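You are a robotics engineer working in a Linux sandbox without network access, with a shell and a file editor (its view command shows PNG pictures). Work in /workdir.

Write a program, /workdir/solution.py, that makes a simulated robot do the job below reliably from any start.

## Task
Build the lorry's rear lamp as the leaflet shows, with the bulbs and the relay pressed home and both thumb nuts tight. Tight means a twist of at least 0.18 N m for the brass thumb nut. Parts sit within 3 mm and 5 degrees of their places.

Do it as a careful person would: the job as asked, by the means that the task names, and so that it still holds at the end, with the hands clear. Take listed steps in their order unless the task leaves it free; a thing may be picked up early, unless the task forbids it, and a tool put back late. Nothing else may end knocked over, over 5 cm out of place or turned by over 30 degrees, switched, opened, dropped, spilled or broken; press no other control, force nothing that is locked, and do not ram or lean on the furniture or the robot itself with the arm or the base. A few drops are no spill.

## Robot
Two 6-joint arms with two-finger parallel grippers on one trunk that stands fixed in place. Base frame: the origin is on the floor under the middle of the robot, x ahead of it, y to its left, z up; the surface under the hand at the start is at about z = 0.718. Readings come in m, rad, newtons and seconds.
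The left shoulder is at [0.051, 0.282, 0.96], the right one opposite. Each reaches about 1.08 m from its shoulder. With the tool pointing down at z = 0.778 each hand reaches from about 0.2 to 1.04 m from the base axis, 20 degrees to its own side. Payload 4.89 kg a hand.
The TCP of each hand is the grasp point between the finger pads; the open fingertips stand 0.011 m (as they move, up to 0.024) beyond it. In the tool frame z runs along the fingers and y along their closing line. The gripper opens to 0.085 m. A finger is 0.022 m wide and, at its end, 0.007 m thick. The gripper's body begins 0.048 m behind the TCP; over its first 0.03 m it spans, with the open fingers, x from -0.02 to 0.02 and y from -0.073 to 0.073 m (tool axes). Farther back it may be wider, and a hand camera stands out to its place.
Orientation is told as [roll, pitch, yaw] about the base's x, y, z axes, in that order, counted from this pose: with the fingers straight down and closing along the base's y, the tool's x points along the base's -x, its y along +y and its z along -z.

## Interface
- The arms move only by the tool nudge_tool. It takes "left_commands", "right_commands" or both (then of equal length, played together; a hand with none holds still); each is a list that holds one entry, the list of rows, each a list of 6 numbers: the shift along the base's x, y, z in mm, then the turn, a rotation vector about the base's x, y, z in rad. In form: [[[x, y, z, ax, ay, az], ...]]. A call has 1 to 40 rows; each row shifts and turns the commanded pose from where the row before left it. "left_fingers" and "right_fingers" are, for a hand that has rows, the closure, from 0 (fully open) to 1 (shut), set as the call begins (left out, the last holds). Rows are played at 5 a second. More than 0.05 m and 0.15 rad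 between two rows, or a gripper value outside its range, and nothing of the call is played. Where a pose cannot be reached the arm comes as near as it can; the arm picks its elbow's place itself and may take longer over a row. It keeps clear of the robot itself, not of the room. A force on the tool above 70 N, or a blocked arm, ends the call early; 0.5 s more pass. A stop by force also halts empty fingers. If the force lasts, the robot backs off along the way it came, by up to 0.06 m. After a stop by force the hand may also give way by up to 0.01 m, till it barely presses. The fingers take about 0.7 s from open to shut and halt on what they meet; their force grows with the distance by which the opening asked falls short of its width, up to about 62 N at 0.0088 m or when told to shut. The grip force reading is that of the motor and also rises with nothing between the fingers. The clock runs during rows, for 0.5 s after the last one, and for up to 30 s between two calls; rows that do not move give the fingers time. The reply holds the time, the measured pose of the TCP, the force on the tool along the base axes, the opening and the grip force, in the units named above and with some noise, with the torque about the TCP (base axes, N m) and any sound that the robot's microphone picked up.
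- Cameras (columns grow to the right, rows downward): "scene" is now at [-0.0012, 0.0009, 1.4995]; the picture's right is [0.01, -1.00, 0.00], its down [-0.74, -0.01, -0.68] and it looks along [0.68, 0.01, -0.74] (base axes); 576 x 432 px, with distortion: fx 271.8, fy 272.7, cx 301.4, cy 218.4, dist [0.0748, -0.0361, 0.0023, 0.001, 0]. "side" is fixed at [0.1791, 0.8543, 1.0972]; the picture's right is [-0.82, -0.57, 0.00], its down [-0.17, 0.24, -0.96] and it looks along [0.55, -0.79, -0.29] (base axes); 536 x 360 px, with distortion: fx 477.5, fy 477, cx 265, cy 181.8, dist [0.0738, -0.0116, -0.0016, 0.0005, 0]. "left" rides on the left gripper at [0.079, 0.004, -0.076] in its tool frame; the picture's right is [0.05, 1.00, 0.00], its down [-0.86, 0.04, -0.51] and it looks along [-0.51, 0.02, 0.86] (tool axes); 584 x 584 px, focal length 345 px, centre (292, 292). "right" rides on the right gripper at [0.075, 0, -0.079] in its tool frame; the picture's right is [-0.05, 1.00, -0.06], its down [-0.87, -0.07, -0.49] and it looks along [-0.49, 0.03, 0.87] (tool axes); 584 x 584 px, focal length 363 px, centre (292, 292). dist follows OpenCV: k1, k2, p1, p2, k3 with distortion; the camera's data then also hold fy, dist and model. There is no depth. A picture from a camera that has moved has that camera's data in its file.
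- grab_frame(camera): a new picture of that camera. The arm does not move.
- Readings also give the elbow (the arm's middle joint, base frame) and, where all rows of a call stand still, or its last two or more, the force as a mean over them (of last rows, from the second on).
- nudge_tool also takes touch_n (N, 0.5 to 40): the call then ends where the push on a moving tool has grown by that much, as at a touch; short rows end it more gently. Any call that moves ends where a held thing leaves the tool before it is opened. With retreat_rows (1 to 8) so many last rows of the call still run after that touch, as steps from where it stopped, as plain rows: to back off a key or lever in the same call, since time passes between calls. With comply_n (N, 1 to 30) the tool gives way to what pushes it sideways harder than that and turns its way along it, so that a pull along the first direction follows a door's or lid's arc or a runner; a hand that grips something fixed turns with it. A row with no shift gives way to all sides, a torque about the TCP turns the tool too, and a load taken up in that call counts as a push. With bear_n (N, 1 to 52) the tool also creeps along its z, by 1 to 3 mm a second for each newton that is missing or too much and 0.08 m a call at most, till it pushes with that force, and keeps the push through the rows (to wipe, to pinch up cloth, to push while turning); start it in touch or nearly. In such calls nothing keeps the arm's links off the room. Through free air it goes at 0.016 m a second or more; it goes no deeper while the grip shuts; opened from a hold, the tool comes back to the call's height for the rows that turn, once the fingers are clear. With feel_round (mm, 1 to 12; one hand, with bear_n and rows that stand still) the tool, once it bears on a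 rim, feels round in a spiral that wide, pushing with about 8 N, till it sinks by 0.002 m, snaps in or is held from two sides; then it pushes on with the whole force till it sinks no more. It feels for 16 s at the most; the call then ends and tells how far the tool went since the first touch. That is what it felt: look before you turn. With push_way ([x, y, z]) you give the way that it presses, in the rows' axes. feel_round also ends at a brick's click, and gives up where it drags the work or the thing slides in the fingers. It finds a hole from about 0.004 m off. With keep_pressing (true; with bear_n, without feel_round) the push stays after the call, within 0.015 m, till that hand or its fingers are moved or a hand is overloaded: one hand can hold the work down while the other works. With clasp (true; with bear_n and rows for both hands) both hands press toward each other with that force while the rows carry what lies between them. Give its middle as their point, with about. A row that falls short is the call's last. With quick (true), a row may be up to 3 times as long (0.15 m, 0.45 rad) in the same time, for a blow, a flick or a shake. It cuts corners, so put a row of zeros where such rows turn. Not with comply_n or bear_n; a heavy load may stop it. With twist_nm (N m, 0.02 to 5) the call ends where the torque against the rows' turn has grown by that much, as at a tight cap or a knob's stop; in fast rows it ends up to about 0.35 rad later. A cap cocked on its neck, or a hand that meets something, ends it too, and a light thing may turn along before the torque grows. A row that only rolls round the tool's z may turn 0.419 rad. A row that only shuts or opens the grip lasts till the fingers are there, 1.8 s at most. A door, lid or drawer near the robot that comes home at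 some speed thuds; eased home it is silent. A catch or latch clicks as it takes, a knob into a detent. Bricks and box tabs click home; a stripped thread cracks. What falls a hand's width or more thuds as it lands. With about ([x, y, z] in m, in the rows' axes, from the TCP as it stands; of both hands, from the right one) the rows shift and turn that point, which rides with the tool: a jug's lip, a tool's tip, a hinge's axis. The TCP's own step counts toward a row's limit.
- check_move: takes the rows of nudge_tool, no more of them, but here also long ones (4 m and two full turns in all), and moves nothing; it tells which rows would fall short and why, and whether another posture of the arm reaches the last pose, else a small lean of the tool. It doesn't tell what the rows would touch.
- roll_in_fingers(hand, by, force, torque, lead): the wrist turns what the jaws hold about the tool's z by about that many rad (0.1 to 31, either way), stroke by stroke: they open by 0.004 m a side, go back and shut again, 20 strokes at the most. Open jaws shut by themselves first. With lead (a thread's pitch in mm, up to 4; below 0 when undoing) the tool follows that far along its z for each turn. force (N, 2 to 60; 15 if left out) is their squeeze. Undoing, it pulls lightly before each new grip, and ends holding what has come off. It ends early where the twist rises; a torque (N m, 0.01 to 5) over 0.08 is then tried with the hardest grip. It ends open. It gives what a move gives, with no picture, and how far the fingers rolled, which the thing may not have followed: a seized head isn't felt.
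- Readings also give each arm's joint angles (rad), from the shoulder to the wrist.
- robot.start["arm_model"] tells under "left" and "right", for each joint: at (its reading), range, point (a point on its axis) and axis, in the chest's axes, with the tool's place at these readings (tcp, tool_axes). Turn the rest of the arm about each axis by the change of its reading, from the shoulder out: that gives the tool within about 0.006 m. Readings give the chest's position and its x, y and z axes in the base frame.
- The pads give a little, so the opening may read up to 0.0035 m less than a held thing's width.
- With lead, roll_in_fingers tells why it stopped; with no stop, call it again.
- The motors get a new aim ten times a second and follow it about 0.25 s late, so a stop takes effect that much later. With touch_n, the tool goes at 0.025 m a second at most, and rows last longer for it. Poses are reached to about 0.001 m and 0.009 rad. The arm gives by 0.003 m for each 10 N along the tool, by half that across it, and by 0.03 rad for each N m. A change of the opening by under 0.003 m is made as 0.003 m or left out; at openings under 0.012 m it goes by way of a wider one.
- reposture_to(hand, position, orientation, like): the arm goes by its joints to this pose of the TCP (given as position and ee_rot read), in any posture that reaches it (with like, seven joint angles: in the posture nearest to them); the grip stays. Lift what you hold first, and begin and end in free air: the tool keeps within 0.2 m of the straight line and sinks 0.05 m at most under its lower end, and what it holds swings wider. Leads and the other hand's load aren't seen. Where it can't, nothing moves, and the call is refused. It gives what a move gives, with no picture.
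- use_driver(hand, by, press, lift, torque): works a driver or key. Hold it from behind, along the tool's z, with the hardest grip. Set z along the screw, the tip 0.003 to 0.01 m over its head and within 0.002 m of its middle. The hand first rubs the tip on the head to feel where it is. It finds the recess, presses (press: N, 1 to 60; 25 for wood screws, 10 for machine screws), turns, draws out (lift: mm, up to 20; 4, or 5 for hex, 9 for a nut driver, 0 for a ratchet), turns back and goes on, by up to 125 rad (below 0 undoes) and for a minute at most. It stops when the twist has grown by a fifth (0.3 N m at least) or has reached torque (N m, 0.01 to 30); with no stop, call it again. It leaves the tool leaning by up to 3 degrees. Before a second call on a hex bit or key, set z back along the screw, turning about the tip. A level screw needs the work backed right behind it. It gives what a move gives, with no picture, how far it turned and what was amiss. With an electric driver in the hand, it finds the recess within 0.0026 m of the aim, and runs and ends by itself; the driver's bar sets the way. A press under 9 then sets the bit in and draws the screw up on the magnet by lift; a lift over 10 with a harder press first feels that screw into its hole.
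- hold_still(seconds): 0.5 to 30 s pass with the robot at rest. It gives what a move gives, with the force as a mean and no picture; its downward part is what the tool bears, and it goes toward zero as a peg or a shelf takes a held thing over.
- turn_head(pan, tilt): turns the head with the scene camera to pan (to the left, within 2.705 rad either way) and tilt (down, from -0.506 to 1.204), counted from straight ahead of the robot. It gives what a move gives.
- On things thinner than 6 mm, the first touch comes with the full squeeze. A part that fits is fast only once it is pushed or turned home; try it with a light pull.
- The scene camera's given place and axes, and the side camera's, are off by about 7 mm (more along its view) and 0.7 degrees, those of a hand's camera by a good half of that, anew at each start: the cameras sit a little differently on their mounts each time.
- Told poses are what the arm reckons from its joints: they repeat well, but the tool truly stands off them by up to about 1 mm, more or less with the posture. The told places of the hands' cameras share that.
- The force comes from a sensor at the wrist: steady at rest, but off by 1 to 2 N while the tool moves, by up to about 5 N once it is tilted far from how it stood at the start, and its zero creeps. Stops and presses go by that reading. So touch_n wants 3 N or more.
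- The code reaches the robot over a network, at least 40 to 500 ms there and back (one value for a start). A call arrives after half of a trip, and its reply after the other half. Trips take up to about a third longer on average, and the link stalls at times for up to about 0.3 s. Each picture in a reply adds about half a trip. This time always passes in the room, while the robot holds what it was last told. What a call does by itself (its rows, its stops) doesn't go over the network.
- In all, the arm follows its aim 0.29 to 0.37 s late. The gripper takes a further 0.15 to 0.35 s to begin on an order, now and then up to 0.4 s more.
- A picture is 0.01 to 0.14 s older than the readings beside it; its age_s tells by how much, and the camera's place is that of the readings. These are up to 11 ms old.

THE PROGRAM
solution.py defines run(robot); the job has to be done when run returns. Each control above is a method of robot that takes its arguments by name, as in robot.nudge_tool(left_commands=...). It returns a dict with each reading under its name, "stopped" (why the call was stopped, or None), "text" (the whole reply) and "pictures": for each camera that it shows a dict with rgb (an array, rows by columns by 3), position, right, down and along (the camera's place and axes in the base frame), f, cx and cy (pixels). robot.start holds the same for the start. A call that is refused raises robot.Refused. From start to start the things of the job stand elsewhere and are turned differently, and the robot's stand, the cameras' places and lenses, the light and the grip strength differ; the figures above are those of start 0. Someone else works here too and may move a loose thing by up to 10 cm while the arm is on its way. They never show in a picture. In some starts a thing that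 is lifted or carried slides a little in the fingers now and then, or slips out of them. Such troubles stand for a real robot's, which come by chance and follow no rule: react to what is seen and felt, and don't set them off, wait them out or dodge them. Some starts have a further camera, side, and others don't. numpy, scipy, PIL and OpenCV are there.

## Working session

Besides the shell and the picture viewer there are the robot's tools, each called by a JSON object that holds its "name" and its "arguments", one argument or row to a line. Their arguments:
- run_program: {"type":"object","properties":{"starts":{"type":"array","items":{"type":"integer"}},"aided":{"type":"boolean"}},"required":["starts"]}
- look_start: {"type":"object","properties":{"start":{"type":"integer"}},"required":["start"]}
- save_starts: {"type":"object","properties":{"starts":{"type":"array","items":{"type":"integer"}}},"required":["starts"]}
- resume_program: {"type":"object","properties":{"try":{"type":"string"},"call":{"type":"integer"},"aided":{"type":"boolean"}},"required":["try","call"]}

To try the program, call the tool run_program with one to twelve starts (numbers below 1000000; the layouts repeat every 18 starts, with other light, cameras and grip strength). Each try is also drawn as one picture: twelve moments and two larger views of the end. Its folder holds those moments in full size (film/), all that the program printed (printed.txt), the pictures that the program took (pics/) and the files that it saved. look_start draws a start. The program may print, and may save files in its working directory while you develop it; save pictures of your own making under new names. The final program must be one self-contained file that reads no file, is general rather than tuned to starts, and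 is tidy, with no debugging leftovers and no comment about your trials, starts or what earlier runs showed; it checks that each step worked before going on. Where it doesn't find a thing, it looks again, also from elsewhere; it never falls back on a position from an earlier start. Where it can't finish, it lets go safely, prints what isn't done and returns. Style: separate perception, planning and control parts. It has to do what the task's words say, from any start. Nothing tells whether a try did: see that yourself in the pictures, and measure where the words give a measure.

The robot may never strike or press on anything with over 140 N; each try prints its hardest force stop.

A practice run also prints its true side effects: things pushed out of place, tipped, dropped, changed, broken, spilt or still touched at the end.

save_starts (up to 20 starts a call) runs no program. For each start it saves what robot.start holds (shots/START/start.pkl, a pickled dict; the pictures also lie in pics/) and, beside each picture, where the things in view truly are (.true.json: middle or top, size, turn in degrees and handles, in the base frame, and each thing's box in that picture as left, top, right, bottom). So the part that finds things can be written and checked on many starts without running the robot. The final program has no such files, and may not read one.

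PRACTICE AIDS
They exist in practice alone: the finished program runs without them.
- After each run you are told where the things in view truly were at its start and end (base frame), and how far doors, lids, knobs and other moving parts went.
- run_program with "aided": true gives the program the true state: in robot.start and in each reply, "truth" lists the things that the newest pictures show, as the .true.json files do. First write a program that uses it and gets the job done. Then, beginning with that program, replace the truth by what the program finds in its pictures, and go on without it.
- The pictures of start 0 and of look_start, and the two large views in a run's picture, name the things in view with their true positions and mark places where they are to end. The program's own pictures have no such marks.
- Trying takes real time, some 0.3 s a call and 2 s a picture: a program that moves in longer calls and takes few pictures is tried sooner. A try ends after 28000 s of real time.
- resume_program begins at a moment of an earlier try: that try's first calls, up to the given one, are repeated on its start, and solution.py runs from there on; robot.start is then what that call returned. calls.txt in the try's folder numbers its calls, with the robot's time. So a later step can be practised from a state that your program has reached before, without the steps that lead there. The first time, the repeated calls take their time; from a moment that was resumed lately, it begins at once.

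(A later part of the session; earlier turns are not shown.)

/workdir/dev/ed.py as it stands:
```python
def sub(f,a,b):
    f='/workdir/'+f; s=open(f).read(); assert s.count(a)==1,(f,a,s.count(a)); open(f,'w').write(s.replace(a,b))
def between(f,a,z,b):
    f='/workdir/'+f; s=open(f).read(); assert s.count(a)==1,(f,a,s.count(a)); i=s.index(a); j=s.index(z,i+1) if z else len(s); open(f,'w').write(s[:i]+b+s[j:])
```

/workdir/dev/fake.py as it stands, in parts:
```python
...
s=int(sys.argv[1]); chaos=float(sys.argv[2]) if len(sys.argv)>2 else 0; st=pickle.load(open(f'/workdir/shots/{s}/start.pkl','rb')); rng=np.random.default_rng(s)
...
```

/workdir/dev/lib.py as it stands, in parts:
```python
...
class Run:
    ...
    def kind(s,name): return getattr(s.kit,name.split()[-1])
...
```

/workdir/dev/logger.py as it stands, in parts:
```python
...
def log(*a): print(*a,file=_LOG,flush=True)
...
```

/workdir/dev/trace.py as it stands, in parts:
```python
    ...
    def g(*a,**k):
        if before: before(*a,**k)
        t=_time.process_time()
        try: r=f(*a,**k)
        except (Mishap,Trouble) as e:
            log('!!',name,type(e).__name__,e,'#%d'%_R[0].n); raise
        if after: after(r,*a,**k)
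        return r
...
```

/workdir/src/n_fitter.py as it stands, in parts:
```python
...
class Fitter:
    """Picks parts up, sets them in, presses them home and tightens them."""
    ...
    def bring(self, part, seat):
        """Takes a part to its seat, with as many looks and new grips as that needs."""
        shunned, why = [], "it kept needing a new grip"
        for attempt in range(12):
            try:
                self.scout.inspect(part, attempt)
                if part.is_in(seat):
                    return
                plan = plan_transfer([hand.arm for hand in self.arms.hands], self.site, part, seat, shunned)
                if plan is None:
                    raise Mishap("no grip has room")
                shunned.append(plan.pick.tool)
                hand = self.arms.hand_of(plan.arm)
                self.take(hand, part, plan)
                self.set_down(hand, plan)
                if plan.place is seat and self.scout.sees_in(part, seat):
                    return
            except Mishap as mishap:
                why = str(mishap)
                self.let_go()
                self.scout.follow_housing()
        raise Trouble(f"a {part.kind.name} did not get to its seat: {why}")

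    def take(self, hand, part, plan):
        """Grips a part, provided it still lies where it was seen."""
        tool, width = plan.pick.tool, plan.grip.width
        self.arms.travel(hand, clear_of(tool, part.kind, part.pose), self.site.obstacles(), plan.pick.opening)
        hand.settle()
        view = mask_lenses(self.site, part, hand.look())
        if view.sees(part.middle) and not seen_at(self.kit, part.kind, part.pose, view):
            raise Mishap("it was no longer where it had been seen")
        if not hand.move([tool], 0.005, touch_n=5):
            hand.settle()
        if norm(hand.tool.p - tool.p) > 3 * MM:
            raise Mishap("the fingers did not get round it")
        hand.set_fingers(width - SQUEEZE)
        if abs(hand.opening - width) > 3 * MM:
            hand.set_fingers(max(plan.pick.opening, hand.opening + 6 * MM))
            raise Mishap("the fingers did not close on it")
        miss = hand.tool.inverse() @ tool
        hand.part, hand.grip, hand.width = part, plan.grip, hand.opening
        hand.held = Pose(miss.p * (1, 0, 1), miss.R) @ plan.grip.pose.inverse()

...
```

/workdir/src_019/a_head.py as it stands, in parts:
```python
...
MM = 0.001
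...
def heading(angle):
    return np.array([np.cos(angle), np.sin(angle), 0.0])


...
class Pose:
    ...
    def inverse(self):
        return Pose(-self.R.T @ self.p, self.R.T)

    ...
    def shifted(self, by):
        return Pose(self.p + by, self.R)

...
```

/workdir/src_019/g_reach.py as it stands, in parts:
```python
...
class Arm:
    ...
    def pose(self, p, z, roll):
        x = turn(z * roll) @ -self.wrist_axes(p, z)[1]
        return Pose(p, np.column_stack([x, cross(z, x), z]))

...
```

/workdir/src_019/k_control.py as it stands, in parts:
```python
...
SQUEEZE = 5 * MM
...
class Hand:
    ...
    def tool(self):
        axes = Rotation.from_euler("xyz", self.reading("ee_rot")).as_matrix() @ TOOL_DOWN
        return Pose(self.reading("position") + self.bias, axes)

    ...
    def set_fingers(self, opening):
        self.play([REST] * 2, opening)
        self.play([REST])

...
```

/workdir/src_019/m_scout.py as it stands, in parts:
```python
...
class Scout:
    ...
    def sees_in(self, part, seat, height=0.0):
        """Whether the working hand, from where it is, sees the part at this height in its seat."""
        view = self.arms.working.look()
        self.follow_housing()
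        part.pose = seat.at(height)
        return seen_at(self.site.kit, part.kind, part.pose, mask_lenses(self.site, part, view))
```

```bash
cd /workdir; grep -E '^R ' runs/027_start200/log.txt | tr -s ' ' | cut -c1-200
```

```text
R [0. 0. 0.] calls 4 h1.3 true2 tilt 2 2 [0.8, -0.143, 0.75]
R [-1.1 1.8 0. ] calls 12 h1.7 true2 tilt 2 2 [0.8, -0.143, 0.749]
R [-1.3 -2.4 0. ] calls 8 h2.7 true3 tilt 3 3 [0.8, -0.143, 0.75]
R [1.5 0. 0. ] calls 12 h0.8 true1 tilt 3 3 [0.8, -0.143, 0.75]
R [-1.1 1.8 0. ] calls 12 h1.5 true2 tilt 3 3 [0.8, -0.143, 0.75]
R [-1.3 -2.4 0. ] calls 19 h4.8 true5 tilt 3 3 [0.801, -0.143, 0.749]
R [1.5 0.1 0. ] calls 16 h0.5 true1 tilt 3 5 [0.8, -0.143, 0.75]
R [-1.1 1.8 0. ] calls 48 h1.1 true1 tilt 5 4 [0.8, -0.143, 0.75]
R [-1.2 -2.4 0. ] calls 8 h1.6 true2 tilt 4 4 [0.8, -0.143, 0.75]
R [1.5 0.1 0. ] calls 27 h1.2 true2 tilt 6 5 [0.8, -0.143, 0.75]
R [-1.2 1.8 0. ] calls 19 h2.4 true2 tilt 5 6 [0.8, -0.143, 0.75]
R [-1.2 -2.4 0. ] calls 5 h4.2 true4 tilt 6 5 [0.8, -0.143, 0.75]
```

```bash
cd /workdir; grep -o 'op[0-9.]* g5[0-9]' runs/026_start205/log.txt | sort | uniq -c | sort -rn | head -3; python3 - <<'EOF'
exec(open('/workdir/dev/ed.py').read())
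sub('src/n_fitter.py','''        """Takes a part to its seat, with as many looks and new grips as that needs."""
''','''        """Takes a part to its seat, with as many looks and new grips as that needs.

        One glance can't tell whether the bezel is down at both ends, so it is always measured again.
        """
''')
sub('src/n_fitter.py','''self.scout.sees_in(part, seat):
                    return''','''self.scout.sees_in(part, seat) and part.kind is not self.kit.bezel:
                    return''')
sub('src/n_fitter.py','''        """Grips a part, provided it still lies where it was seen."""''','''        """Grips a part, provided it still lies where it was seen; the long bezel firmly, so that it stays level."""''')
sub('src/n_fitter.py','''        miss = hand.tool.inverse() @ tool
''','''        if part.kind is self.kit.bezel:
            hand.set_fingers(width - 3 * SQUEEZE)
        miss = hand.tool.inverse() @ tool
''')
EOF
cat > dev/offs.py <<'EOF'

_rng=np.random.default_rng()
_lower=Fitter.lower
def _lo(s,hand,tool,place):
    if place.inside<0.04 and not place.ledge and _rng.random()<(0.9 if hand.part.kind is s.kit.relay else 0.4):
        log('OFFSET'); tool=tool.shifted(heading(_rng.uniform(0,6.3))*1.7*MM)
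    return _lower(s,hand,tool,place)
Fitter.lower=_lo
_pt=plan_transfer; _once=[]
def plan_transfer(arms,site,part,seat,shunned=()):
    if part.kind is site.kit.relay and not _once:
        _once.append(1); keep=part.kind.grips
        part.kind.grips=[g for g in keep if abs(g.width/site.kit.mm-39)<.1 or abs((part.pose@g.pose).z[2]+1)>0.6]
        plan=_pt(arms,site,part,seat,shunned); part.kind.grips=keep
        if plan: return plan
    return _pt(arms,site,part,seat,shunned)
EOF
sh dev/mk.sh; timeout 500 python3 dev/fake.py 7 2>&1 | tail -3; sh dev/mk.sh dev/offs.py
```

```text
    154 op70.3 g55
     31 op70.3 g54
      5 op70.3 g56
The lamp is built.
time 853.8000000000006 pics 148
```

```bash
cd /workdir; tail -5 solution.py | cut -c1-120; ls runs | tail -2; grep -n "SQUEEZE\|feel_round" src/*.py
```

```text
        _once.append(1); keep=part.kind.grips
        part.kind.grips=[g for g in keep if abs(g.width/site.kit.mm-39)<.1 or abs((part.pose@g.pose).z[2]+1)>0.6]
        plan=_pt(arms,site,part,seat,shunned); part.kind.grips=keep
        if plan: return plan
    return _pt(arms,site,part,seat,shunned)
026_start205
027_start200
src/k_control.py:8:SQUEEZE = 5 * MM
src/n_fitter.py:54:        hand.set_fingers(width - SQUEEZE)
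src/n_fitter.py:59:            hand.set_fingers(width - 3 * SQUEEZE)
```

{"name": "run_program", "arguments": {
  "starts": [205,200,56,59,61,62,70,87,96,104],
  "aided": true
}}

```text
start 205: the program ran to its end; ended at 2691 s after 1365 calls; force stops 1, the hardest at 70 N; side effects: none; picture: runs/028_start205/film.png
truly, at the start (base frame, m): lamp reflector middle [0.665, 0.425, 0.73], turned 94.0 degrees; amber lamp lens middle [0.627, -0.394, 0.752], turned 62.0 degrees; lamp reflector middle [0.529, 0.196, 0.73], turned 144.0 degrees; red lamp lens middle [0.779, -0.408, 0.751], turned -81.0 degrees; lamp reflector middle [0.756, 0.444, 0.73], turned -140.0 degrees; white lamp lens middle [0.608, -0.216, 0.754], turned 11.0 degrees; chrome lamp bezel middle [0.846, -0.019, 0.741], turned 109.0 degrees; lamp bulb middle [0.8, 0.303, 0.737], turned -7.0 degrees; lamp bulb middle [0.662, 0.189, 0.737], turned 176.0 degrees; lamp bulb middle [0.882, 0.407, 0.728], turned -39.0 degrees; brass thumb nut middle [0.963, -0.405, 0.725], turned -9.0 degrees; brass thumb nut middle [0.852, -0.183, 0.734], turned -159.0 degrees; flasher relay middle [0.924, -0.267, 0.731], turned 120.0 degrees; rear lamp housing middle [0.691, -0.001, 0.747], turned -92.0 degrees; lamp kit board middle [0.744, -0.002, 0.73], turned -92.0 degrees
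truly, at the end (base frame, m): lamp reflector middle [0.711, -0.081, 0.755], turned 22.0 degrees; amber lamp lens middle [0.717, 0.078, 0.77], turned 167.0 degrees; lamp reflector middle [0.717, 0.078, 0.755], turned 123.0 degrees; red lamp lens middle [0.713, -0.001, 0.77], turned -77.0 degrees; lamp reflector middle [0.714, -0.001, 0.755], turned 159.0 degrees; white lamp lens middle [0.711, -0.08, 0.77], turned 54.0 degrees; chrome lamp bezel middle [0.714, -0.001, 0.751], turned 88.0 degrees; lamp bulb middle [0.717, 0.077, 0.766], turned 28.0 degrees; lamp bulb middle [0.714, -0.002, 0.766], turned 145.0 degrees; brass thumb nut middle [0.719, 0.143, 0.763], turned -26.0 degrees; brass thumb nut middle [0.709, -0.146, 0.763], turned 144.0 degrees; flasher relay middle [0.481, -0.049, 0.738], turned 135.0 degrees; teal bike shorts middle [0.686, -0.572, 0.75], its own corners (two of the hem, then the upper outer ends) [[0.639, -0.56, 0.719], [0.641, -0.678, 0.719], [0.75, -0.696, 0.722], [0.78, -0.547, 0.72]], the middle of its top edge [0.705, -0.649, 0.719], 19% lying open
truly, parts that move: brown carton back bottom flap turns from 90 (shut) to 0 (open) degrees: 0 at the start, 0 to 0 on the way, 0 at the end
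Stopped: a relay did not get to its seat: it would not go in.
Not done: relay.

start 200: the program ran to its end; ended at 1499 s after 668 calls; force stops 0; side effects: none; picture: runs/028_start200/film.png
truly, at the start (base frame, m): lamp reflector middle [0.827, 0.376, 0.725], turned 173.0 degrees; amber lamp lens middle [0.849, -0.431, 0.748], turned -146.0 degrees; lamp reflector middle [0.658, 0.092, 0.725], turned -43.0 degrees; red lamp lens middle [0.758, -0.393, 0.748], turned 86.0 degrees; lamp reflector middle [0.964, 0.226, 0.734], turned -171.0 degrees; white lamp lens middle [0.644, -0.295, 0.744], turned -4.0 degrees; chrome lamp bezel middle [0.931, -0.06, 0.736], turned 81.0 degrees; lamp bulb middle [0.872, 0.14, 0.731], turned 119.0 degrees; lamp bulb middle [0.9, 0.263, 0.731], turned -56.0 degrees; lamp bulb middle [0.817, 0.135, 0.731], turned 170.0 degrees; brass thumb nut middle [0.936, -0.258, 0.728], turned -68.0 degrees; brass thumb nut middle [1.015, -0.355, 0.719], turned -147.0 degrees; flasher relay middle [0.822, -0.262, 0.735], turned -127.0 degrees; rear lamp housing middle [0.78, -0.062, 0.742], turned -93.0 degrees; teal bike shorts middle [0.769, -0.633, 0.745], its own corners (two of the hem, then the upper outer ends) [[0.722, -0.621, 0.713], [0.723, -0.739, 0.713], [0.831, -0.758, 0.716], [0.863, -0.61, 0.715]], the middle of its top edge [0.787, -0.711, 0.713], 19% lying open; lamp kit board middle [0.834, -0.064, 0.724], turned -93.0 degrees
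truly, at the end (base frame, m): lamp reflector middle [0.803, -0.061, 0.749], turned 111.0 degrees; amber lamp lens middle [0.805, 0.018, 0.764], turned -92.0 degrees; lamp reflector middle [0.801, -0.141, 0.749], turned -24.0 degrees; red lamp lens middle [0.803, -0.061, 0.764], turned 135.0 degrees; lamp reflector middle [0.805, 0.018, 0.749], turned 171.0 degrees; white lamp lens middle [0.801, -0.14, 0.764], turned 44.0 degrees; chrome lamp bezel middle [0.804, -0.061, 0.746], turned 88.0 degrees; lamp bulb middle [0.803, -0.062, 0.76], turned 148.0 degrees; lamp bulb middle [0.806, 0.018, 0.76], turned 35.0 degrees; lamp bulb middle [0.8, -0.141, 0.76], turned 148.0 degrees; brass thumb nut middle [0.808, 0.083, 0.758], turned -70.0 degrees; brass thumb nut middle [0.798, -0.207, 0.758], turned 159.0 degrees; flasher relay middle [0.736, -0.099, 0.754], turned -92.0 degrees; teal bike shorts middle [0.769, -0.633, 0.745], its own corners (two of the hem, then the upper outer ends) [[0.722, -0.621, 0.713], [0.723, -0.739, 0.713], [0.831, -0.758, 0.716], [0.863, -0.61, 0.715]], the middle of its top edge [0.787, -0.711, 0.713], 19% lying open
truly, parts that move: brown carton left bottom flap turns from 90 (shut) to 0 (open) degrees: 0 at the start, 0 to 0 on the way, 0 at the end; brown carton back wall turns from 90 (shut) to 0 (open) degrees: 178 at the start, 178 to 178 on the way, 178 at the end
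The lamp is built.

start 56: the program ran to its end; ended at 1341 s after 562 calls; force stops 0; side effects: none; picture: runs/028_start56/film.png
truly, at the start (base frame, m): lamp reflector middle [0.827, 0.376, 0.725], turned 173.0 degrees; amber lamp lens middle [0.849, -0.431, 0.748], turned -146.0 degrees; lamp reflector middle [0.658, 0.092, 0.725], turned -43.0 degrees; red lamp lens middle [0.758, -0.393, 0.748], turned 86.0 degrees; lamp reflector middle [0.964, 0.226, 0.734], turned -171.0 degrees; white lamp lens middle [0.644, -0.295, 0.744], turned -4.0 degrees; chrome lamp bezel middle [0.931, -0.06, 0.736], turned 81.0 degrees; lamp bulb middle [0.872, 0.14, 0.731], turned 119.0 degrees; lamp bulb middle [0.9, 0.263, 0.731], turned -56.0 degrees; lamp bulb middle [0.817, 0.135, 0.731], turned 170.0 degrees; brass thumb nut middle [0.936, -0.258, 0.728], turned -68.0 degrees; brass thumb nut middle [1.015, -0.355, 0.719], turned -147.0 degrees; flasher relay middle [0.822, -0.262, 0.735], turned -127.0 degrees; rear lamp housing middle [0.78, -0.062, 0.742], turned -93.0 degrees; lamp kit board middle [0.834, -0.064, 0.724], turned -93.0 degrees; teal bike shorts middle [0.769, -0.633, 0.745], its own corners (two of the hem, then the upper outer ends) [[0.722, -0.621, 0.713], [0.723, -0.739, 0.713], [0.831, -0.758, 0.716], [0.863, -0.61, 0.715]], the middle of its top edge [0.787, -0.711, 0.713], 19% lying open
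truly, at the end (base frame, m): lamp reflector middle [0.804, -0.063, 0.749], turned 122.0 degrees; amber lamp lens middle [0.807, 0.017, 0.764], turned -105.0 degrees; lamp reflector middle [0.801, -0.143, 0.749], turned -16.0 degrees; red lamp lens middle [0.804, -0.063, 0.764], turned 144.0 degrees; lamp reflector middle [0.807, 0.016, 0.749], turned 158.0 degrees; white lamp lens middle [0.8, -0.143, 0.764], turned 43.0 degrees; chrome lamp bezel middle [0.803, -0.063, 0.746], turned 87.0 degrees; lamp bulb middle [0.804, -0.063, 0.76], turned 147.0 degrees; lamp bulb middle [0.808, 0.016, 0.76], turned 46.0 degrees; lamp bulb middle [0.8, -0.143, 0.76], turned 147.0 degrees; brass thumb nut middle [0.811, 0.082, 0.758], turned -107.0 degrees; brass thumb nut middle [0.797, -0.208, 0.758], turned 166.0 degrees; flasher relay middle [0.737, -0.1, 0.754], turned -92.0 degrees; teal bike shorts middle [0.769, -0.633, 0.745], its own corners (two of the hem, then the upper outer ends) [[0.722, -0.621, 0.713], [0.723, -0.739, 0.713], [0.831, -0.758, 0.716], [0.863, -0.61, 0.715]], the middle of its top edge [0.787, -0.711, 0.713], 19% lying open
truly, parts that move: brown carton left bottom flap turns from 90 (shut) to 0 (open) degrees: 0 at the start, 0 to 0 on the way, 0 at the end; brown carton back wall turns from 90 (shut) to 0 (open) degrees: 178 at the start, 178 to 178 on the way, 178 at the end
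The lamp is built.

start 59: the program ran to its end; ended at 1354 s after 602 calls; force stops 0; side effects: none; picture: runs/028_start59/film.png
truly, at the start (base frame, m): lamp reflector middle [0.67, 0.367, 0.732], turned 37.0 degrees; amber lamp lens middle [0.809, -0.353, 0.75], turned -140.0 degrees; lamp reflector middle [0.935, 0.221, 0.736], turned -178.0 degrees; red lamp lens middle [0.645, -0.327, 0.75], turned 20.0 degrees; lamp reflector middle [0.779, 0.448, 0.727], turned -95.0 degrees; white lamp lens middle [0.623, -0.209, 0.747], turned -92.0 degrees; chrome lamp bezel middle [0.916, -0.029, 0.738], turned 105.0 degrees; lamp bulb middle [0.696, 0.23, 0.734], turned -176.0 degrees; lamp bulb middle [0.848, 0.178, 0.734], turned -54.0 degrees; lamp bulb middle [0.795, 0.331, 0.734], turned 140.0 degrees; brass thumb nut middle [0.974, -0.348, 0.721], turned -179.0 degrees; brass thumb nut middle [0.903, -0.385, 0.73], turned 134.0 degrees; flasher relay middle [0.888, -0.442, 0.728], turned 43.0 degrees; rear lamp housing middle [0.753, -0.011, 0.744], turned -95.0 degrees; lamp kit board middle [0.806, -0.015, 0.726], turned -95.0 degrees; teal bike shorts middle [0.72, -0.581, 0.747], its own corners (two of the hem, then the upper outer ends) [[0.674, -0.567, 0.715], [0.67, -0.685, 0.715], [0.777, -0.708, 0.719], [0.815, -0.561, 0.717]], the middle of its top edge [0.735, -0.659, 0.715], 19% lying open
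truly, at the end (base frame, m): lamp reflector middle [0.771, -0.09, 0.751], turned -19.0 degrees; amber lamp lens middle [0.783, 0.067, 0.766], turned -103.0 degrees; lamp reflector middle [0.783, 0.067, 0.751], turned 145.0 degrees; red lamp lens middle [0.777, -0.011, 0.766], turned 72.0 degrees; lamp reflector middle [0.777, -0.012, 0.751], turned -173.0 degrees; white lamp lens middle [0.771, -0.09, 0.766], turned -27.0 degrees; chrome lamp bezel middle [0.777, -0.011, 0.748], turned 85.0 degrees; lamp bulb middle [0.771, -0.09, 0.762], turned 148.0 degrees; lamp bulb middle [0.777, -0.012, 0.762], turned 40.0 degrees; lamp bulb middle [0.784, 0.066, 0.762], turned 142.0 degrees; brass thumb nut middle [0.789, 0.131, 0.76], turned 163.0 degrees; brass thumb nut middle [0.766, -0.155, 0.76], turned 120.0 degrees; flasher relay middle [0.71, -0.046, 0.756], turned -94.0 degrees; teal bike shorts middle [0.72, -0.581, 0.747], its own corners (two of the hem, then the upper outer ends) [[0.674, -0.567, 0.715], [0.67, -0.685, 0.715], [0.777, -0.708, 0.719], [0.815, -0.561, 0.717]], the middle of its top edge [0.735, -0.659, 0.715], 19% lying open
truly, parts that move: brown carton back bottom flap turns from 90 (shut) to 0 (open) degrees: 0 at the start, 0 to 0 on the way, 0 at the end
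The lamp is built.

start 61: the program ran to its end; ended at 2654 s after 1324 calls; force stops 0; side effects: none; picture: runs/028_start61/film.png
truly, at the start (base frame, m): lamp reflector middle [0.665, 0.425, 0.73], turned 94.0 degrees; amber lamp lens middle [0.627, -0.394, 0.752], turned 62.0 degrees; lamp reflector middle [0.529, 0.196, 0.73], turned 144.0 degrees; red lamp lens middle [0.779, -0.408, 0.751], turned -81.0 degrees; lamp reflector middle [0.756, 0.444, 0.73], turned -140.0 degrees; white lamp lens middle [0.608, -0.216, 0.754], turned 11.0 degrees; chrome lamp bezel middle [0.846, -0.019, 0.741], turned 109.0 degrees; lamp bulb middle [0.8, 0.303, 0.737], turned -7.0 degrees; lamp bulb middle [0.662, 0.189, 0.737], turned 176.0 degrees; lamp bulb middle [0.882, 0.407, 0.728], turned -39.0 degrees; brass thumb nut middle [0.963, -0.405, 0.725], turned -9.0 degrees; brass thumb nut middle [0.852, -0.183, 0.734], turned -159.0 degrees; flasher relay middle [0.924, -0.267, 0.731], turned 120.0 degrees; rear lamp housing middle [0.691, -0.001, 0.747], turned -92.0 degrees; lamp kit board middle [0.744, -0.002, 0.73], turned -92.0 degrees
truly, at the end (base frame, m): lamp reflector middle [0.712, -0.081, 0.755], turned 20.0 degrees; amber lamp lens middle [0.716, 0.077, 0.77], turned 171.0 degrees; lamp reflector middle [0.716, 0.078, 0.755], turned 129.0 degrees; red lamp lens middle [0.714, -0.001, 0.77], turned -81.0 degrees; lamp reflector middle [0.714, -0.001, 0.755], turned 163.0 degrees; white lamp lens middle [0.712, -0.081, 0.77], turned 43.0 degrees; chrome lamp bezel middle [0.714, -0.002, 0.751], turned 88.0 degrees; lamp bulb middle [0.717, 0.077, 0.766], turned 27.0 degrees; lamp bulb middle [0.714, -0.002, 0.766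], turned 151.0 degrees; lamp bulb middle [0.712, -0.081, 0.766], turned 55.0 degrees; brass thumb nut middle [0.718, 0.143, 0.763], turned -40.0 degrees; brass thumb nut middle [0.71, -0.146, 0.763], turned 138.0 degrees; flasher relay middle [0.482, -0.049, 0.738], turned -45.0 degrees; teal bike shorts middle [0.686, -0.572, 0.75], its own corners (two of the hem, then the upper outer ends) [[0.639, -0.56, 0.719], [0.641, -0.678, 0.719], [0.75, -0.696, 0.722], [0.78, -0.547, 0.72]], the middle of its top edge [0.705, -0.649, 0.719], 19% lying open
truly, parts that move: brown carton back wall turns from 90 (shut) to 0 (open) degrees: 178 at the start, 178 to 178 on the way, 178 at the end; brown carton back bottom flap turns from 90 (shut) to 0 (open) degrees: 0 at the start, 0 to 0 on the way, 0 at the end
Stopped: a relay did not get to its seat: it would not go in.
Not done: relay.

start 62: the program ran to its end; ended at 1401 s after 620 calls; force stops 1, the hardest at 70 N; side effects: none; picture: runs/028_start62/film.png
truly, at the start (base frame, m): lamp reflector middle [0.832, 0.185, 0.735], turned 142.0 degrees; amber lamp lens middle [0.476, -0.484, 0.741], turned -131.0 degrees; lamp reflector middle [0.94, 0.124, 0.735], turned 61.0 degrees; red lamp lens middle [0.638, -0.328, 0.749], turned 22.0 degrees; lamp reflector middle [0.691, 0.119, 0.735], turned -18.0 degrees; white lamp lens middle [0.739, -0.498, 0.749], turned 10.0 degrees; chrome lamp bezel middle [0.886, -0.148, 0.737], turned -97.0 degrees; lamp bulb middle [0.834, 0.299, 0.725], turned 0.0 degrees; lamp bulb middle [0.669, 0.179, 0.727], turned 147.0 degrees; lamp bulb middle [0.634, -0.068, 0.725], turned -43.0 degrees; brass thumb nut middle [0.885, -0.518, 0.73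], turned -115.0 degrees; brass thumb nut middle [0.803, -0.355, 0.73], turned 166.0 degrees; flasher relay middle [0.812, -0.403, 0.736], turned 128.0 degrees; teal bike shorts middle [0.681, -0.699, 0.747], its own corners (two of the hem, then the upper outer ends) [[0.635, -0.683, 0.715], [0.627, -0.801, 0.715], [0.733, -0.827, 0.719], [0.777, -0.682, 0.717]], the middle of its top edge [0.693, -0.777, 0.716], 19% lying open; rear lamp housing middle [0.738, -0.13, 0.743], turned -97.0 degrees; lamp kit board middle [0.789, -0.136, 0.726], turned -97.0 degrees
truly, at the end (base frame, m): lamp reflector middle [0.769, -0.057, 0.75], turned 101.0 degrees; amber lamp lens middle [0.77, -0.057, 0.765], turned -66.0 degrees; lamp reflector middle [0.761, -0.133, 0.75], turned 108.0 degrees; red lamp lens middle [0.761, -0.132, 0.765], turned 77.0 degrees; lamp reflector middle [0.752, -0.208, 0.75], turned 37.0 degrees; white lamp lens middle [0.752, -0.208, 0.765], turned 74.0 degrees; chrome lamp bezel middle [0.761, -0.133, 0.747], turned -97.0 degrees; lamp bulb middle [0.77, -0.057, 0.761], turned -31.0 degrees; lamp bulb middle [0.752, -0.208, 0.761], turned 171.0 degrees; lamp bulb middle [0.761, -0.132, 0.761], turned -69.0 degrees; brass thumb nut middle [0.777, 0.005, 0.758], turned 30.0 degrees; brass thumb nut middle [0.744, -0.27, 0.758], turned -32.0 degrees; flasher relay middle [0.694, -0.163, 0.755], turned -97.0 degrees; teal bike shorts middle [0.681, -0.699, 0.747], its own corners (two of the hem, then the upper outer ends) [[0.635, -0.683, 0.715], [0.627, -0.801, 0.715], [0.733, -0.827, 0.719], [0.777, -0.682, 0.717]], the middle of its top edge [0.693, -0.777, 0.716], 19% lying open
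truly, parts that move: brown carton left bottom flap turns from 90 (shut) to 0 (open) degrees: 0 at the start, 0 to 0 on the way, 0 at the end; brown carton back bottom flap turns from 90 (shut) to 0 (open) degrees: 0 at the start, 0 to 0 on the way, 0 at the end
The lamp is built.

start 70: the program ran to its end; ended at 1661 s after 734 calls; force stops 0; side effects: none; picture: runs/028_start70/film.png
truly, at the start (base frame, m): lamp reflector middle [1.007, 0.358, 0.739], turned 89.0 degrees; amber lamp lens middle [0.707, -0.385, 0.756], turned -142.0 degrees; lamp reflector middle [0.596, -0.01, 0.733], turned 132.0 degrees; red lamp lens middle [0.713, -0.282, 0.756], turned 125.0 degrees; lamp reflector middle [0.602, 0.158, 0.733], turned 93.0 degrees; white lamp lens middle [0.833, -0.334, 0.756], turned 74.0 degrees; chrome lamp bezel middle [0.934, -0.049, 0.744], turned -104.0 degrees; lamp bulb middle [0.94, 0.161, 0.739], turned -97.0 degrees; lamp bulb middle [0.909, 0.38, 0.731], turned -163.0 degrees; lamp bulb middle [0.709, 0.307, 0.735], turned -135.0 degrees; brass thumb nut middle [0.877, -0.396, 0.736], turned -58.0 degrees; brass thumb nut middle [0.848, -0.255, 0.736], turned -88.0 degrees; flasher relay middle [0.963, -0.298, 0.743], turned -37.0 degrees; teal bike shorts middle [0.77, -0.595, 0.753], its own corners (two of the hem, then the upper outer ends) [[0.723, -0.582, 0.721], [0.722, -0.7, 0.721], [0.83, -0.72, 0.725], [0.864, -0.572, 0.723]], the middle of its top edge [0.787, -0.672, 0.721], 19% lying open
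truly, at the end (base frame, m): lamp reflector middle [0.809, -0.102, 0.757], turned -16.0 degrees; amber lamp lens middle [0.818, 0.054, 0.772], turned -117.0 degrees; lamp reflector middle [0.818, 0.054, 0.757], turned 115.0 degrees; red lamp lens middle [0.814, -0.024, 0.772], turned 162.0 degrees; lamp reflector middle [0.814, -0.024, 0.757], turned 40.0 degrees; white lamp lens middle [0.809, -0.102, 0.772], turned 115.0 degrees; chrome lamp bezel middle [0.814, -0.024, 0.754], turned -94.0 degrees; lamp bulb middle [0.818, 0.053, 0.768], turned 57.0 degrees; lamp bulb middle [0.814, -0.025, 0.768], turned 143.0 degrees; lamp bulb middle [0.809, -0.103, 0.768], turned 179.0 degrees; brass thumb nut middle [0.806, -0.167, 0.766], turned -62.0 degrees; brass thumb nut middle [0.822, 0.118, 0.766], turned -57.0 degrees; flasher relay middle [0.747, -0.06, 0.762], turned -93.0 degrees; teal bike shorts middle [0.77, -0.595, 0.753], its own corners (two of the hem, then the upper outer ends) [[0.723, -0.582, 0.721], [0.722, -0.7, 0.721], [0.83, -0.72, 0.725], [0.864, -0.572, 0.723]], the middle of its top edge [0.787, -0.672, 0.721], 19% lying open
truly, parts that move: brown carton left wall turns from 90 (shut) to 0 (open) degrees: 2 at the start, 2 to 2 on the way, 2 at the end; brown carton back wall turns from 90 (shut) to 0 (open) degrees: 178 at the start, 178 to 178 on the way, 178 at the end; brown carton back bottom flap turns from 90 (shut) to 0 (open) degrees: 0 at the start, 0 to 0 on the way, 0 at the end
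The lamp is built.

start 87: the program ran to its end; ended at 1288 s after 566 calls; force stops 0; side effects: none; picture: runs/028_start87/film.png
truly, at the start (base frame, m): lamp reflector middle [0.802, 0.347, 0.74], turned -128.0 degrees; amber lamp lens middle [0.659, -0.389, 0.755], turned -150.0 degrees; lamp reflector middle [0.83, 0.268, 0.74], turned -76.0 degrees; red lamp lens middle [0.764, -0.341, 0.755], turned 38.0 degrees; lamp reflector middle [0.887, 0.305, 0.74], turned 19.0 degrees; white lamp lens middle [0.603, -0.252, 0.752], turned 41.0 degrees; chrome lamp bezel middle [0.891, -0.045, 0.742], turned 105.0 degrees; lamp bulb middle [0.646, 0.306, 0.729], turned 37.0 degrees; lamp bulb middle [0.811, 0.172, 0.738], turned -66.0 degrees; lamp bulb middle [0.609, 0.022, 0.729], turned -142.0 degrees; brass thumb nut middle [0.842, -0.407, 0.735], turned 153.0 degrees; brass thumb nut middle [0.884, -0.215, 0.735], turned 95.0 degrees; flasher relay middle [0.891, -0.394, 0.741], turned -46.0 degrees; rear lamp housing middle [0.735, -0.014, 0.748], turned -94.0 degrees; lamp kit board middle [0.788, -0.018, 0.731], turned -94.0 degrees
truly, at the end (base frame, m): lamp reflector middle [0.764, 0.064, 0.756], turned -147.0 degrees; amber lamp lens middle [0.764, 0.064, 0.771], turned -108.0 degrees; lamp reflector middle [0.753, -0.093, 0.756], turned 146.0 degrees; red lamp lens middle [0.758, -0.014, 0.771], turned 86.0 degrees; lamp reflector middle [0.758, -0.015, 0.756], turned -50.0 degrees; white lamp lens middle [0.753, -0.093, 0.771], turned 107.0 degrees; chrome lamp bezel middle [0.758, -0.015, 0.752], turned 86.0 degrees; lamp bulb middle [0.752, -0.094, 0.766], turned 90.0 degrees; lamp bulb middle [0.758, -0.015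, 0.766], turned 44.0 degrees; lamp bulb middle [0.764, 0.063, 0.766], turned 33.0 degrees; brass thumb nut middle [0.747, -0.159, 0.764], turned 43.0 degrees; brass thumb nut middle [0.769, 0.128, 0.764], turned 64.0 degrees; flasher relay middle [0.691, -0.05, 0.76], turned -94.0 degrees; teal bike shorts middle [0.704, -0.584, 0.751], its own corners (two of the hem, then the upper outer ends) [[0.657, -0.57, 0.72], [0.654, -0.688, 0.72], [0.761, -0.71, 0.723], [0.799, -0.564, 0.721]], the middle of its top edge [0.719, -0.662, 0.72], 19% lying open
truly, parts that move: brown carton front bottom flap turns from 90 (shut) to 0 (open) degrees: 0 at the start, 0 to 0 on the way, 0 at the end; brown carton back bottom flap turns from 90 (shut) to 0 (open) degrees: 0 at the start, 0 to 0 on the way, 0 at the end
The lamp is built.

start 96: the program ran to its end; ended at 1421 s after 631 calls; force stops 0; side effects: none; picture: runs/028_start96/film.png
truly, at the start (base frame, m): lamp reflector middle [0.408, 0.238, 0.728], turned -95.0 degrees; amber lamp lens middle [0.649, -0.099, 0.751], turned -114.0 degrees; lamp reflector middle [0.852, 0.562, 0.728], turned -103.0 degrees; red lamp lens middle [0.926, -0.158, 0.742], turned -73.0 degrees; lamp reflector middle [0.821, 0.341, 0.736], turned 138.0 degrees; white lamp lens middle [0.635, -0.192, 0.751], turned -179.0 degrees; chrome lamp bezel middle [0.798, 0.158, 0.738], turned 105.0 degrees; lamp bulb middle [0.904, 0.387, 0.726], turned -147.0 degrees; lamp bulb middle [0.534, 0.43, 0.726], turned -142.0 degrees; lamp bulb middle [0.662, 0.5, 0.734], turned -159.0 degrees; brass thumb nut middle [0.776, -0.093, 0.731], turned 130.0 degrees; brass thumb nut middle [0.715, -0.13, 0.731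], turned 5.0 degrees; flasher relay middle [0.836, -0.245, 0.729], turned -149.0 degrees; rear lamp housing middle [0.658, 0.154, 0.744], turned -91.0 degrees; lamp kit board middle [0.71, 0.153, 0.727], turned -91.0 degrees; teal bike shorts middle [0.66, -0.417, 0.748], its own corners (two of the hem, then the upper outer ends) [[0.613, -0.406, 0.717], [0.616, -0.524, 0.717], [0.725, -0.54, 0.72], [0.753, -0.391, 0.718]], the middle of its top edge [0.68, -0.494, 0.717], 19% lying open
truly, at the end (base frame, m): lamp reflector middle [0.681, 0.155, 0.752], turned -130.0 degrees; amber lamp lens middle [0.682, 0.231, 0.766], turned -115.0 degrees; lamp reflector middle [0.679, 0.079, 0.752], turned 140.0 degrees; red lamp lens middle [0.68, 0.155, 0.766], turned -66.0 degrees; lamp reflector middle [0.682, 0.231, 0.752], turned 93.0 degrees; white lamp lens middle [0.678, 0.079, 0.766], turned -155.0 degrees; chrome lamp bezel middle [0.681, 0.155, 0.748], turned 88.0 degrees; lamp bulb middle [0.681, 0.154, 0.762], turned 137.0 degrees; lamp bulb middle [0.679, 0.078, 0.762], turned -162.0 degrees; lamp bulb middle [0.682, 0.23, 0.762], turned 165.0 degrees; brass thumb nut middle [0.684, 0.293, 0.76], turned 74.0 degrees; brass thumb nut middle [0.678, 0.016, 0.76], turned -144.0 degrees; flasher relay middle [0.617, 0.118, 0.756], turned -91.0 degrees; teal bike shorts middle [0.66, -0.417, 0.748], its own corners (two of the hem, then the upper outer ends) [[0.613, -0.406, 0.717], [0.616, -0.524, 0.717], [0.725, -0.54, 0.72], [0.753, -0.391, 0.718]], the middle of its top edge [0.68, -0.494, 0.717], 19% lying open; folded orange bike shorts middle [0.487, -0.739, 0.739], turned 0.0 degrees; folded black bike shorts middle [0.49, -0.758, 0.723], turned -2.0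 degrees
truly, parts that move: brown carton back bottom flap turns from 90 (shut) to 0 (open) degrees: 0 at the start, 0 to 0 on the way, 0 at the end
The lamp is built.

start 104: the program ran to its end; ended at 1499 s after 582 calls; force stops 0; side effects: none; picture: runs/028_start104/film.png
truly, at the start (base frame, m): lamp reflector middle [0.924, 0.324, 0.736], turned -163.0 degrees; amber lamp lens middle [0.599, -0.221, 0.742], turned 124.0 degrees; lamp reflector middle [0.989, 0.386, 0.727], turned -59.0 degrees; red lamp lens middle [0.839, -0.264, 0.751], turned 50.0 degrees; lamp reflector middle [0.924, 0.213, 0.736], turned -111.0 degrees; white lamp lens middle [0.737, -0.368, 0.751], turned 173.0 degrees; chrome lamp bezel middle [0.925, 0.031, 0.738], turned 104.0 degrees; lamp bulb middle [0.746, 0.292, 0.734], turned 68.0 degrees; lamp bulb middle [0.82, 0.283, 0.734], turned 4.0 degrees; lamp bulb middle [0.638, 0.388, 0.725], turned 111.0 degrees; brass thumb nut middle [0.629, -0.081, 0.722], turned 14.0 degrees; brass thumb nut middle [0.96, -0.276, 0.731], turned -156.0 degrees; flasher relay middle [0.935, -0.371, 0.737], turned -114.0 degrees; rear lamp housing middle [0.763, -0.004, 0.744], turned -87.0 degrees; lamp kit board middle [0.815, -0.002, 0.727], turned -87.0 degrees
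truly, at the end (base frame, m): lamp reflector middle [0.781, 0.075, 0.751], turned 150.0 degrees; amber lamp lens middle [0.781, 0.076, 0.766], turned 150.0 degrees; lamp reflector middle [0.785, -0.002, 0.751], turned -25.0 degrees; red lamp lens middle [0.785, -0.002, 0.766], turned 100.0 degrees; lamp reflector middle [0.79, -0.08, 0.751], turned 167.0 degrees; white lamp lens middle [0.79, -0.079, 0.766], turned -113.0 degrees; chrome lamp bezel middle [0.785, -0.001, 0.748], turned 93.0 degrees; lamp bulb middle [0.786, -0.002, 0.762], turned 151.0 degrees; lamp bulb middle [0.781, 0.075, 0.762], turned 80.0 degrees; lamp bulb middle [0.79, -0.08, 0.762], turned 29.0 degrees; brass thumb nut middle [0.777, 0.139, 0.76], turned -75.0 degrees; brass thumb nut middle [0.794, -0.143, 0.76], turned -160.0 degrees; flasher relay middle [0.724, -0.045, 0.756], turned -86.0 degrees; teal bike shorts middle [0.806, -0.574, 0.748], its own corners (two of the hem, then the upper outer ends) [[0.758, -0.566, 0.716], [0.769, -0.684, 0.716], [0.879, -0.692, 0.719], [0.897, -0.541, 0.718]], the middle of its top edge [0.831, -0.649, 0.716], 19% lying open
truly, parts that move: brown carton left bottom flap turns from 90 (shut) to 0 (open) degrees: 0 at the start, 0 to 0 on the way, 0 at the end; brown carton back top flap turns from 90 (shut) to 0 (open) degrees: 0 at the start, 0 to 0 on the way, 0 at the end
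The lamp is built.
```

```bash
cd /workdir; for s in 205 61; do awk '/STEP relay/{f=1} f&&!/^#/' runs/028_start$s/log.txt | grep -vE '^(HOUS|LETGO|SEEN|DRAW)' | head -24 | cut -c1-110; done; grep -h "passed its limit" runs/028_*/log.txt | cut -c1-220
```

```text
==== STEP relay  #545 t1309
EXAMINE #549 relay at[261.7 244.9 -10. ] t90 err[ 0.7 -0.2 0.3] T90 s0.53
PLAN relay R c9.9 tilt15/15 w38 op54/54 [ 275. -225.  -10.]
INHAND #558 at[ 275.2 -215.7 15.6] t90 err[ 1.1 0.2 -0.4] T90
LOWER #560 [-0.1  0.2  0.3]
EXAMINE #568 relay at[ 275.2 -216.1 -10. ] t90 err[ 0.7 -0.8 0.3] T90 s0.51
PLAN relay R c4.4 tilt45/45 w28 op44/44 [ 275. -210.  -13.]
INHAND #579 at[ 273.8 -211.3 23.2] t0 err[ 0.5 -0.6 0. ] T1
LOWER #584 [ 0.5 -0.2 -0.2]
EXAMINE #592 relay at[ 274.7 -209.7 -3.5] t0 err[ 1. -0.4 -0.3] T0 s0.75
PLAN relay R c0.1 tilt0/0 w28 op44/44 seat
OFFSET
INHAND #602 at[ 39.9 -42.2 44.9] t0 err[0.7 0.7 0.5] T0
LOWER #659 [ 3.1 -2.   3.9]
!! set_down Mishap it would not go in #660
EXAMINE #671 relay at[ 55.6 -211. -3.5] t0 err[ 0.7 0.6 -0.3] T0 s0.64
PLAN relay R c0.1 tilt0/0 w28 op44/44 seat
INHAND #681 at[ 39.7 -42.3 44.8] t0 err[ 0.6 -0.1 0.4] T0
LOWER #736 [ 3.8 -1.7  4. ]
!! set_down Mishap it would not go in #737
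EXAMINE #748 relay at[ 55.6 -209.4 -3.5] t0 err[ 1.3 -0.4 -0.3] T0 s0.73
PLAN relay R c0.4 tilt0/0 w28 op44/44 seat
OFFSET
INHAND #756 at[ 39.4 -42.4 44.3] t0 err[ 0.5 -0.8 -0.1] T0
==== STEP relay  #620 t1476
EXAMINE #624 relay at[261.9 246. -10. ] t90 err[ 0.4 -0.1 1.1] T90 s0.54
PLAN relay R c8.6 tilt0/0 w38 op54/54 [ 275. -225.  -10.]
INHAND #633 at[ 275.6 -216. 16.3] t90 err[ 0.1 -0.6 1. ] T90
LOWER #635 [-0.6 -0.3 -0.4]
EXAMINE #643 relay at[ 275.3 -216.1 -10. ] t90 err[-0. -0.3 1.1] T90 s0.67
PLAN relay R c4.4 tilt45/45 w28 op44/44 [ 275. -210.  -13.]
INHAND #653 at[ 276.6 -210.6 22.6] t0 err[ 0.4 -0.8 0.3] T0
LOWER #658 [ 0.5 -0.8 -0.5]
EXAMINE #666 relay at[ 275.4 -209.2 -3.5] t0 err[-0.2 -0.6 0.5] T0 s0.66
PLAN relay R c0.1 tilt0/0 w28 op44/44 seat
OFFSET
INHAND #677 at[ 40.2 -42.7 44.8] t0 err[0.4 0.5 1.1] T0
LOWER #734 [ 1.8 -1.1  2.9]
!! set_down Mishap it would not go in #735
EXAMINE #746 relay at[ 55.1 -208.7 -3.5] t0 err[0.5 0.3 0.5] T0 s0.63
PLAN relay R c0.1 tilt0/0 w28 op44/44 seat
NOTSEEN #751 relay at[ 55.1 -208.7 -3.5] t0 err[31.5 74.3 7.5] T90 s-0.01 [-0.  0. -0.]
!! take Mishap it was no longer where it had been seen #751
EXAMINE #758 relay None was at[ 55.1 -208.7 -3.5] t0 err[31.5 74.3 7.5] T90
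SEARCH #764 False relay [[131.0, -233.0, -10.0]]
EXAMINE #768 relay at[ 131.7 -237.9 -10. ] t90 err[ 0.2 -0.2 1.1] T90 s0.47
PLAN relay R c4.2 tilt45/45 w28 op44/44 [ 110. -210.  -13.]
INHAND #775 at[ 109.2 -210.2 23.3] t0 err[-0.8 0. -0.1] T0
#240 nudge 1rows l t406 p[716.5 -2.7 812.6] r[ 0.1 -0.8 -29.9] F[-0.5 0.4 1.5] T[ 0.04 0.14 -0.02] op0.0 g40 {'heard': 'snap', 'stops so far': '1, the hardest at 70 N'} stopped in row 1 (left hand): the force on the tool
#237 nudge 1rows r t414 p[ 762.6 -132.3 806.2] r[-0.4 -0.4 14.8] F[-2.1 -1.3 2.3] T[ 0.02 -0.01 0. ] op0.0 g28 {'heard': 'snap', 'stops so far': '1, the hardest at 70 N'} stopped in row 1 (right hand): the force on the t
```

```bash
cd /workdir; cat > dev/pk.py <<'EOF'
import re,glob,sys
out={}
for f in sorted(glob.glob('/workdir/runs/%s_*/log.txt'%sys.argv[1])):
    s=f.split('start')[1].split('/')[0]; off=''; plan=''
    for l in open(f):
        if l.startswith('===='): kind=l.split()[2]
        if l.startswith('OFFSET'): off='o'
        if l.startswith('PLAN'): plan=l
        if l.startswith('INHAND'): n0=int(l.split()[1][1:])
        if l.startswith('LOWER') and 'seat' in plan:
            n=int(l.split()[1][1:])-n0; h=float(l.strip().rstrip(' ]').split()[-1].lstrip('['))
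            out.setdefault(kind,{}).setdefault(s,[]).append('%s%d:%.0f'%(off,max(n-2,0)//2,h)); off=''
for k,v in out.items(): print(k,' '.join('[%s] %s'%(s,' '.join(x)) for s,x in v.items()))
EOF
python3 dev/pk.py 028; grep -h "EXAMINE.*bezel at\[.* 2[345]\.[0-9]* " runs/028_*/log.txt | cut -c1-100
```

```text
reflector [104] o2:1 o1:1 o4:3 [200] 0:-2 1:1 0:1 [205] 0:1 o6:3 o1:1 [56] o0:1 1:1 0:1 [59] o6:1 0:1 1:-0 [61] 0:1 1:1 0:0 [62] 1:1 0:1 1:1 [70] 0:1 o5:2 0:0 [87] 0:1 0:1 0:1 [96] 0:1 0:1 0:1
bulb [104] o7:0 0:0 1:2 [200] 0:2 o3:2 o0:1 [205] 0:0 o1:1 1:1 [56] o1:2 o1:1 0:2 [59] 0:-0 1:0 0:2 [61] 0:0 o14:0 o1:1 [62] o1:1 1:1 5:3 [70] 0:0 o1:1 8:1 [87] o1:1 0:1 0:1 [96] 1:3 0:4 o8:2
lens [104] 0:8 o3:1 o2:1 [200] 1:1 o1:1 0:2 [205] 1:1 1:1 0:1 [56] 0:1 o0:1 0:1 [59] 1:1 o1:1 0:1 [61] 1:1 o8:1 o1:1 [62] 0:1 1:1 o16:2 [70] 1:1 0:1 o4:1 [87] 1:1 o3:1 0:1 [96] 0:1 o1:1 o0:5
bezel [104] 4:1 [200] 4:12 5:10 [205] 4:6 [56] 3:37 [59] 4:5 [61] 2:45 4:15 2:34 [62] 2:41 [70] 4:1 [87] 2:40 [96] 5:7
thumb [104] 1:0 1:0 [200] o3:1 1:1 [205] o14:0 o5:0 [56] o1:3 1:2 [59] 1:1 o4:4 [61] 0:0 2:0 [62] o2:0 0:0 [70] o8:0 0:-1 [87] o1:1 1:2 [96] o12:-0 o2:-1
relay [104] o3:1 [200] o2:2 o4:2 [205] o27:4 26:4 o26:4 o26:4 o26:4 26:4 o27:4 26:4 o27:4 o26:4 [56] o1:1 [59] o7:2 [61] o27:3 o27:9 26:3 o27:4 o26:4 o27:11 o26:8 o26:4 [62] o5:2 [70] o26:3 o27:4 o6:2 [87] o1:2 [96] o2:2
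EXAMINE #417 bezel at[-1.4 23.3 9. ] t0 err[ 0.5 0.7 -0.4] T0 s0.41
EXAMINE #476 bezel at[-1.6 24.4 9. ] t0 err[-0.1 -0.6 -1.3] T0 s0.38
EXAMINE #418 bezel at[-0.6 23.9 9. ] t0 err[ 1.2 -0.5 -0.9] T0 s0.38
EXAMINE #406 bezel at[ 0. 24.2 9. ] t0 err[-0.2 -0.1 -1.1] T0 s0.38
EXAMINE #429 bezel at[-0.9 23.9 9. ] t0 err[-0.3 0.7 -0.9] T0 s0.36
EXAMINE #493 bezel at[ 0.4 23.1 20.3] t4 err[ 0.5 -0.4 -0. ] T5 s0.35
EXAMINE #527 bezel at[-0.2 23.7 9. ] t0 err[ 0.1 0.2 -0.2] T0 s0.38
EXAMINE #433 bezel at[-0.1 24.8 9. ] t0 err[ 0.1 0.3 -1.2] T0 s0.37
EXAMINE #406 bezel at[-1.6 24.1 9. ] t0 err[ 0.3 1.1 -0.5] T0 s0.36
EXAMINE #397 bezel at[-0.3 24.9 9. ] t0 err[ 0.1 0.4 -0.7] T0 s0.39
EXAMINE #406 bezel at[-0.6 24.5 9. ] t0 err[ 0.7 -0.8 -0.2] T0 s0.40
```

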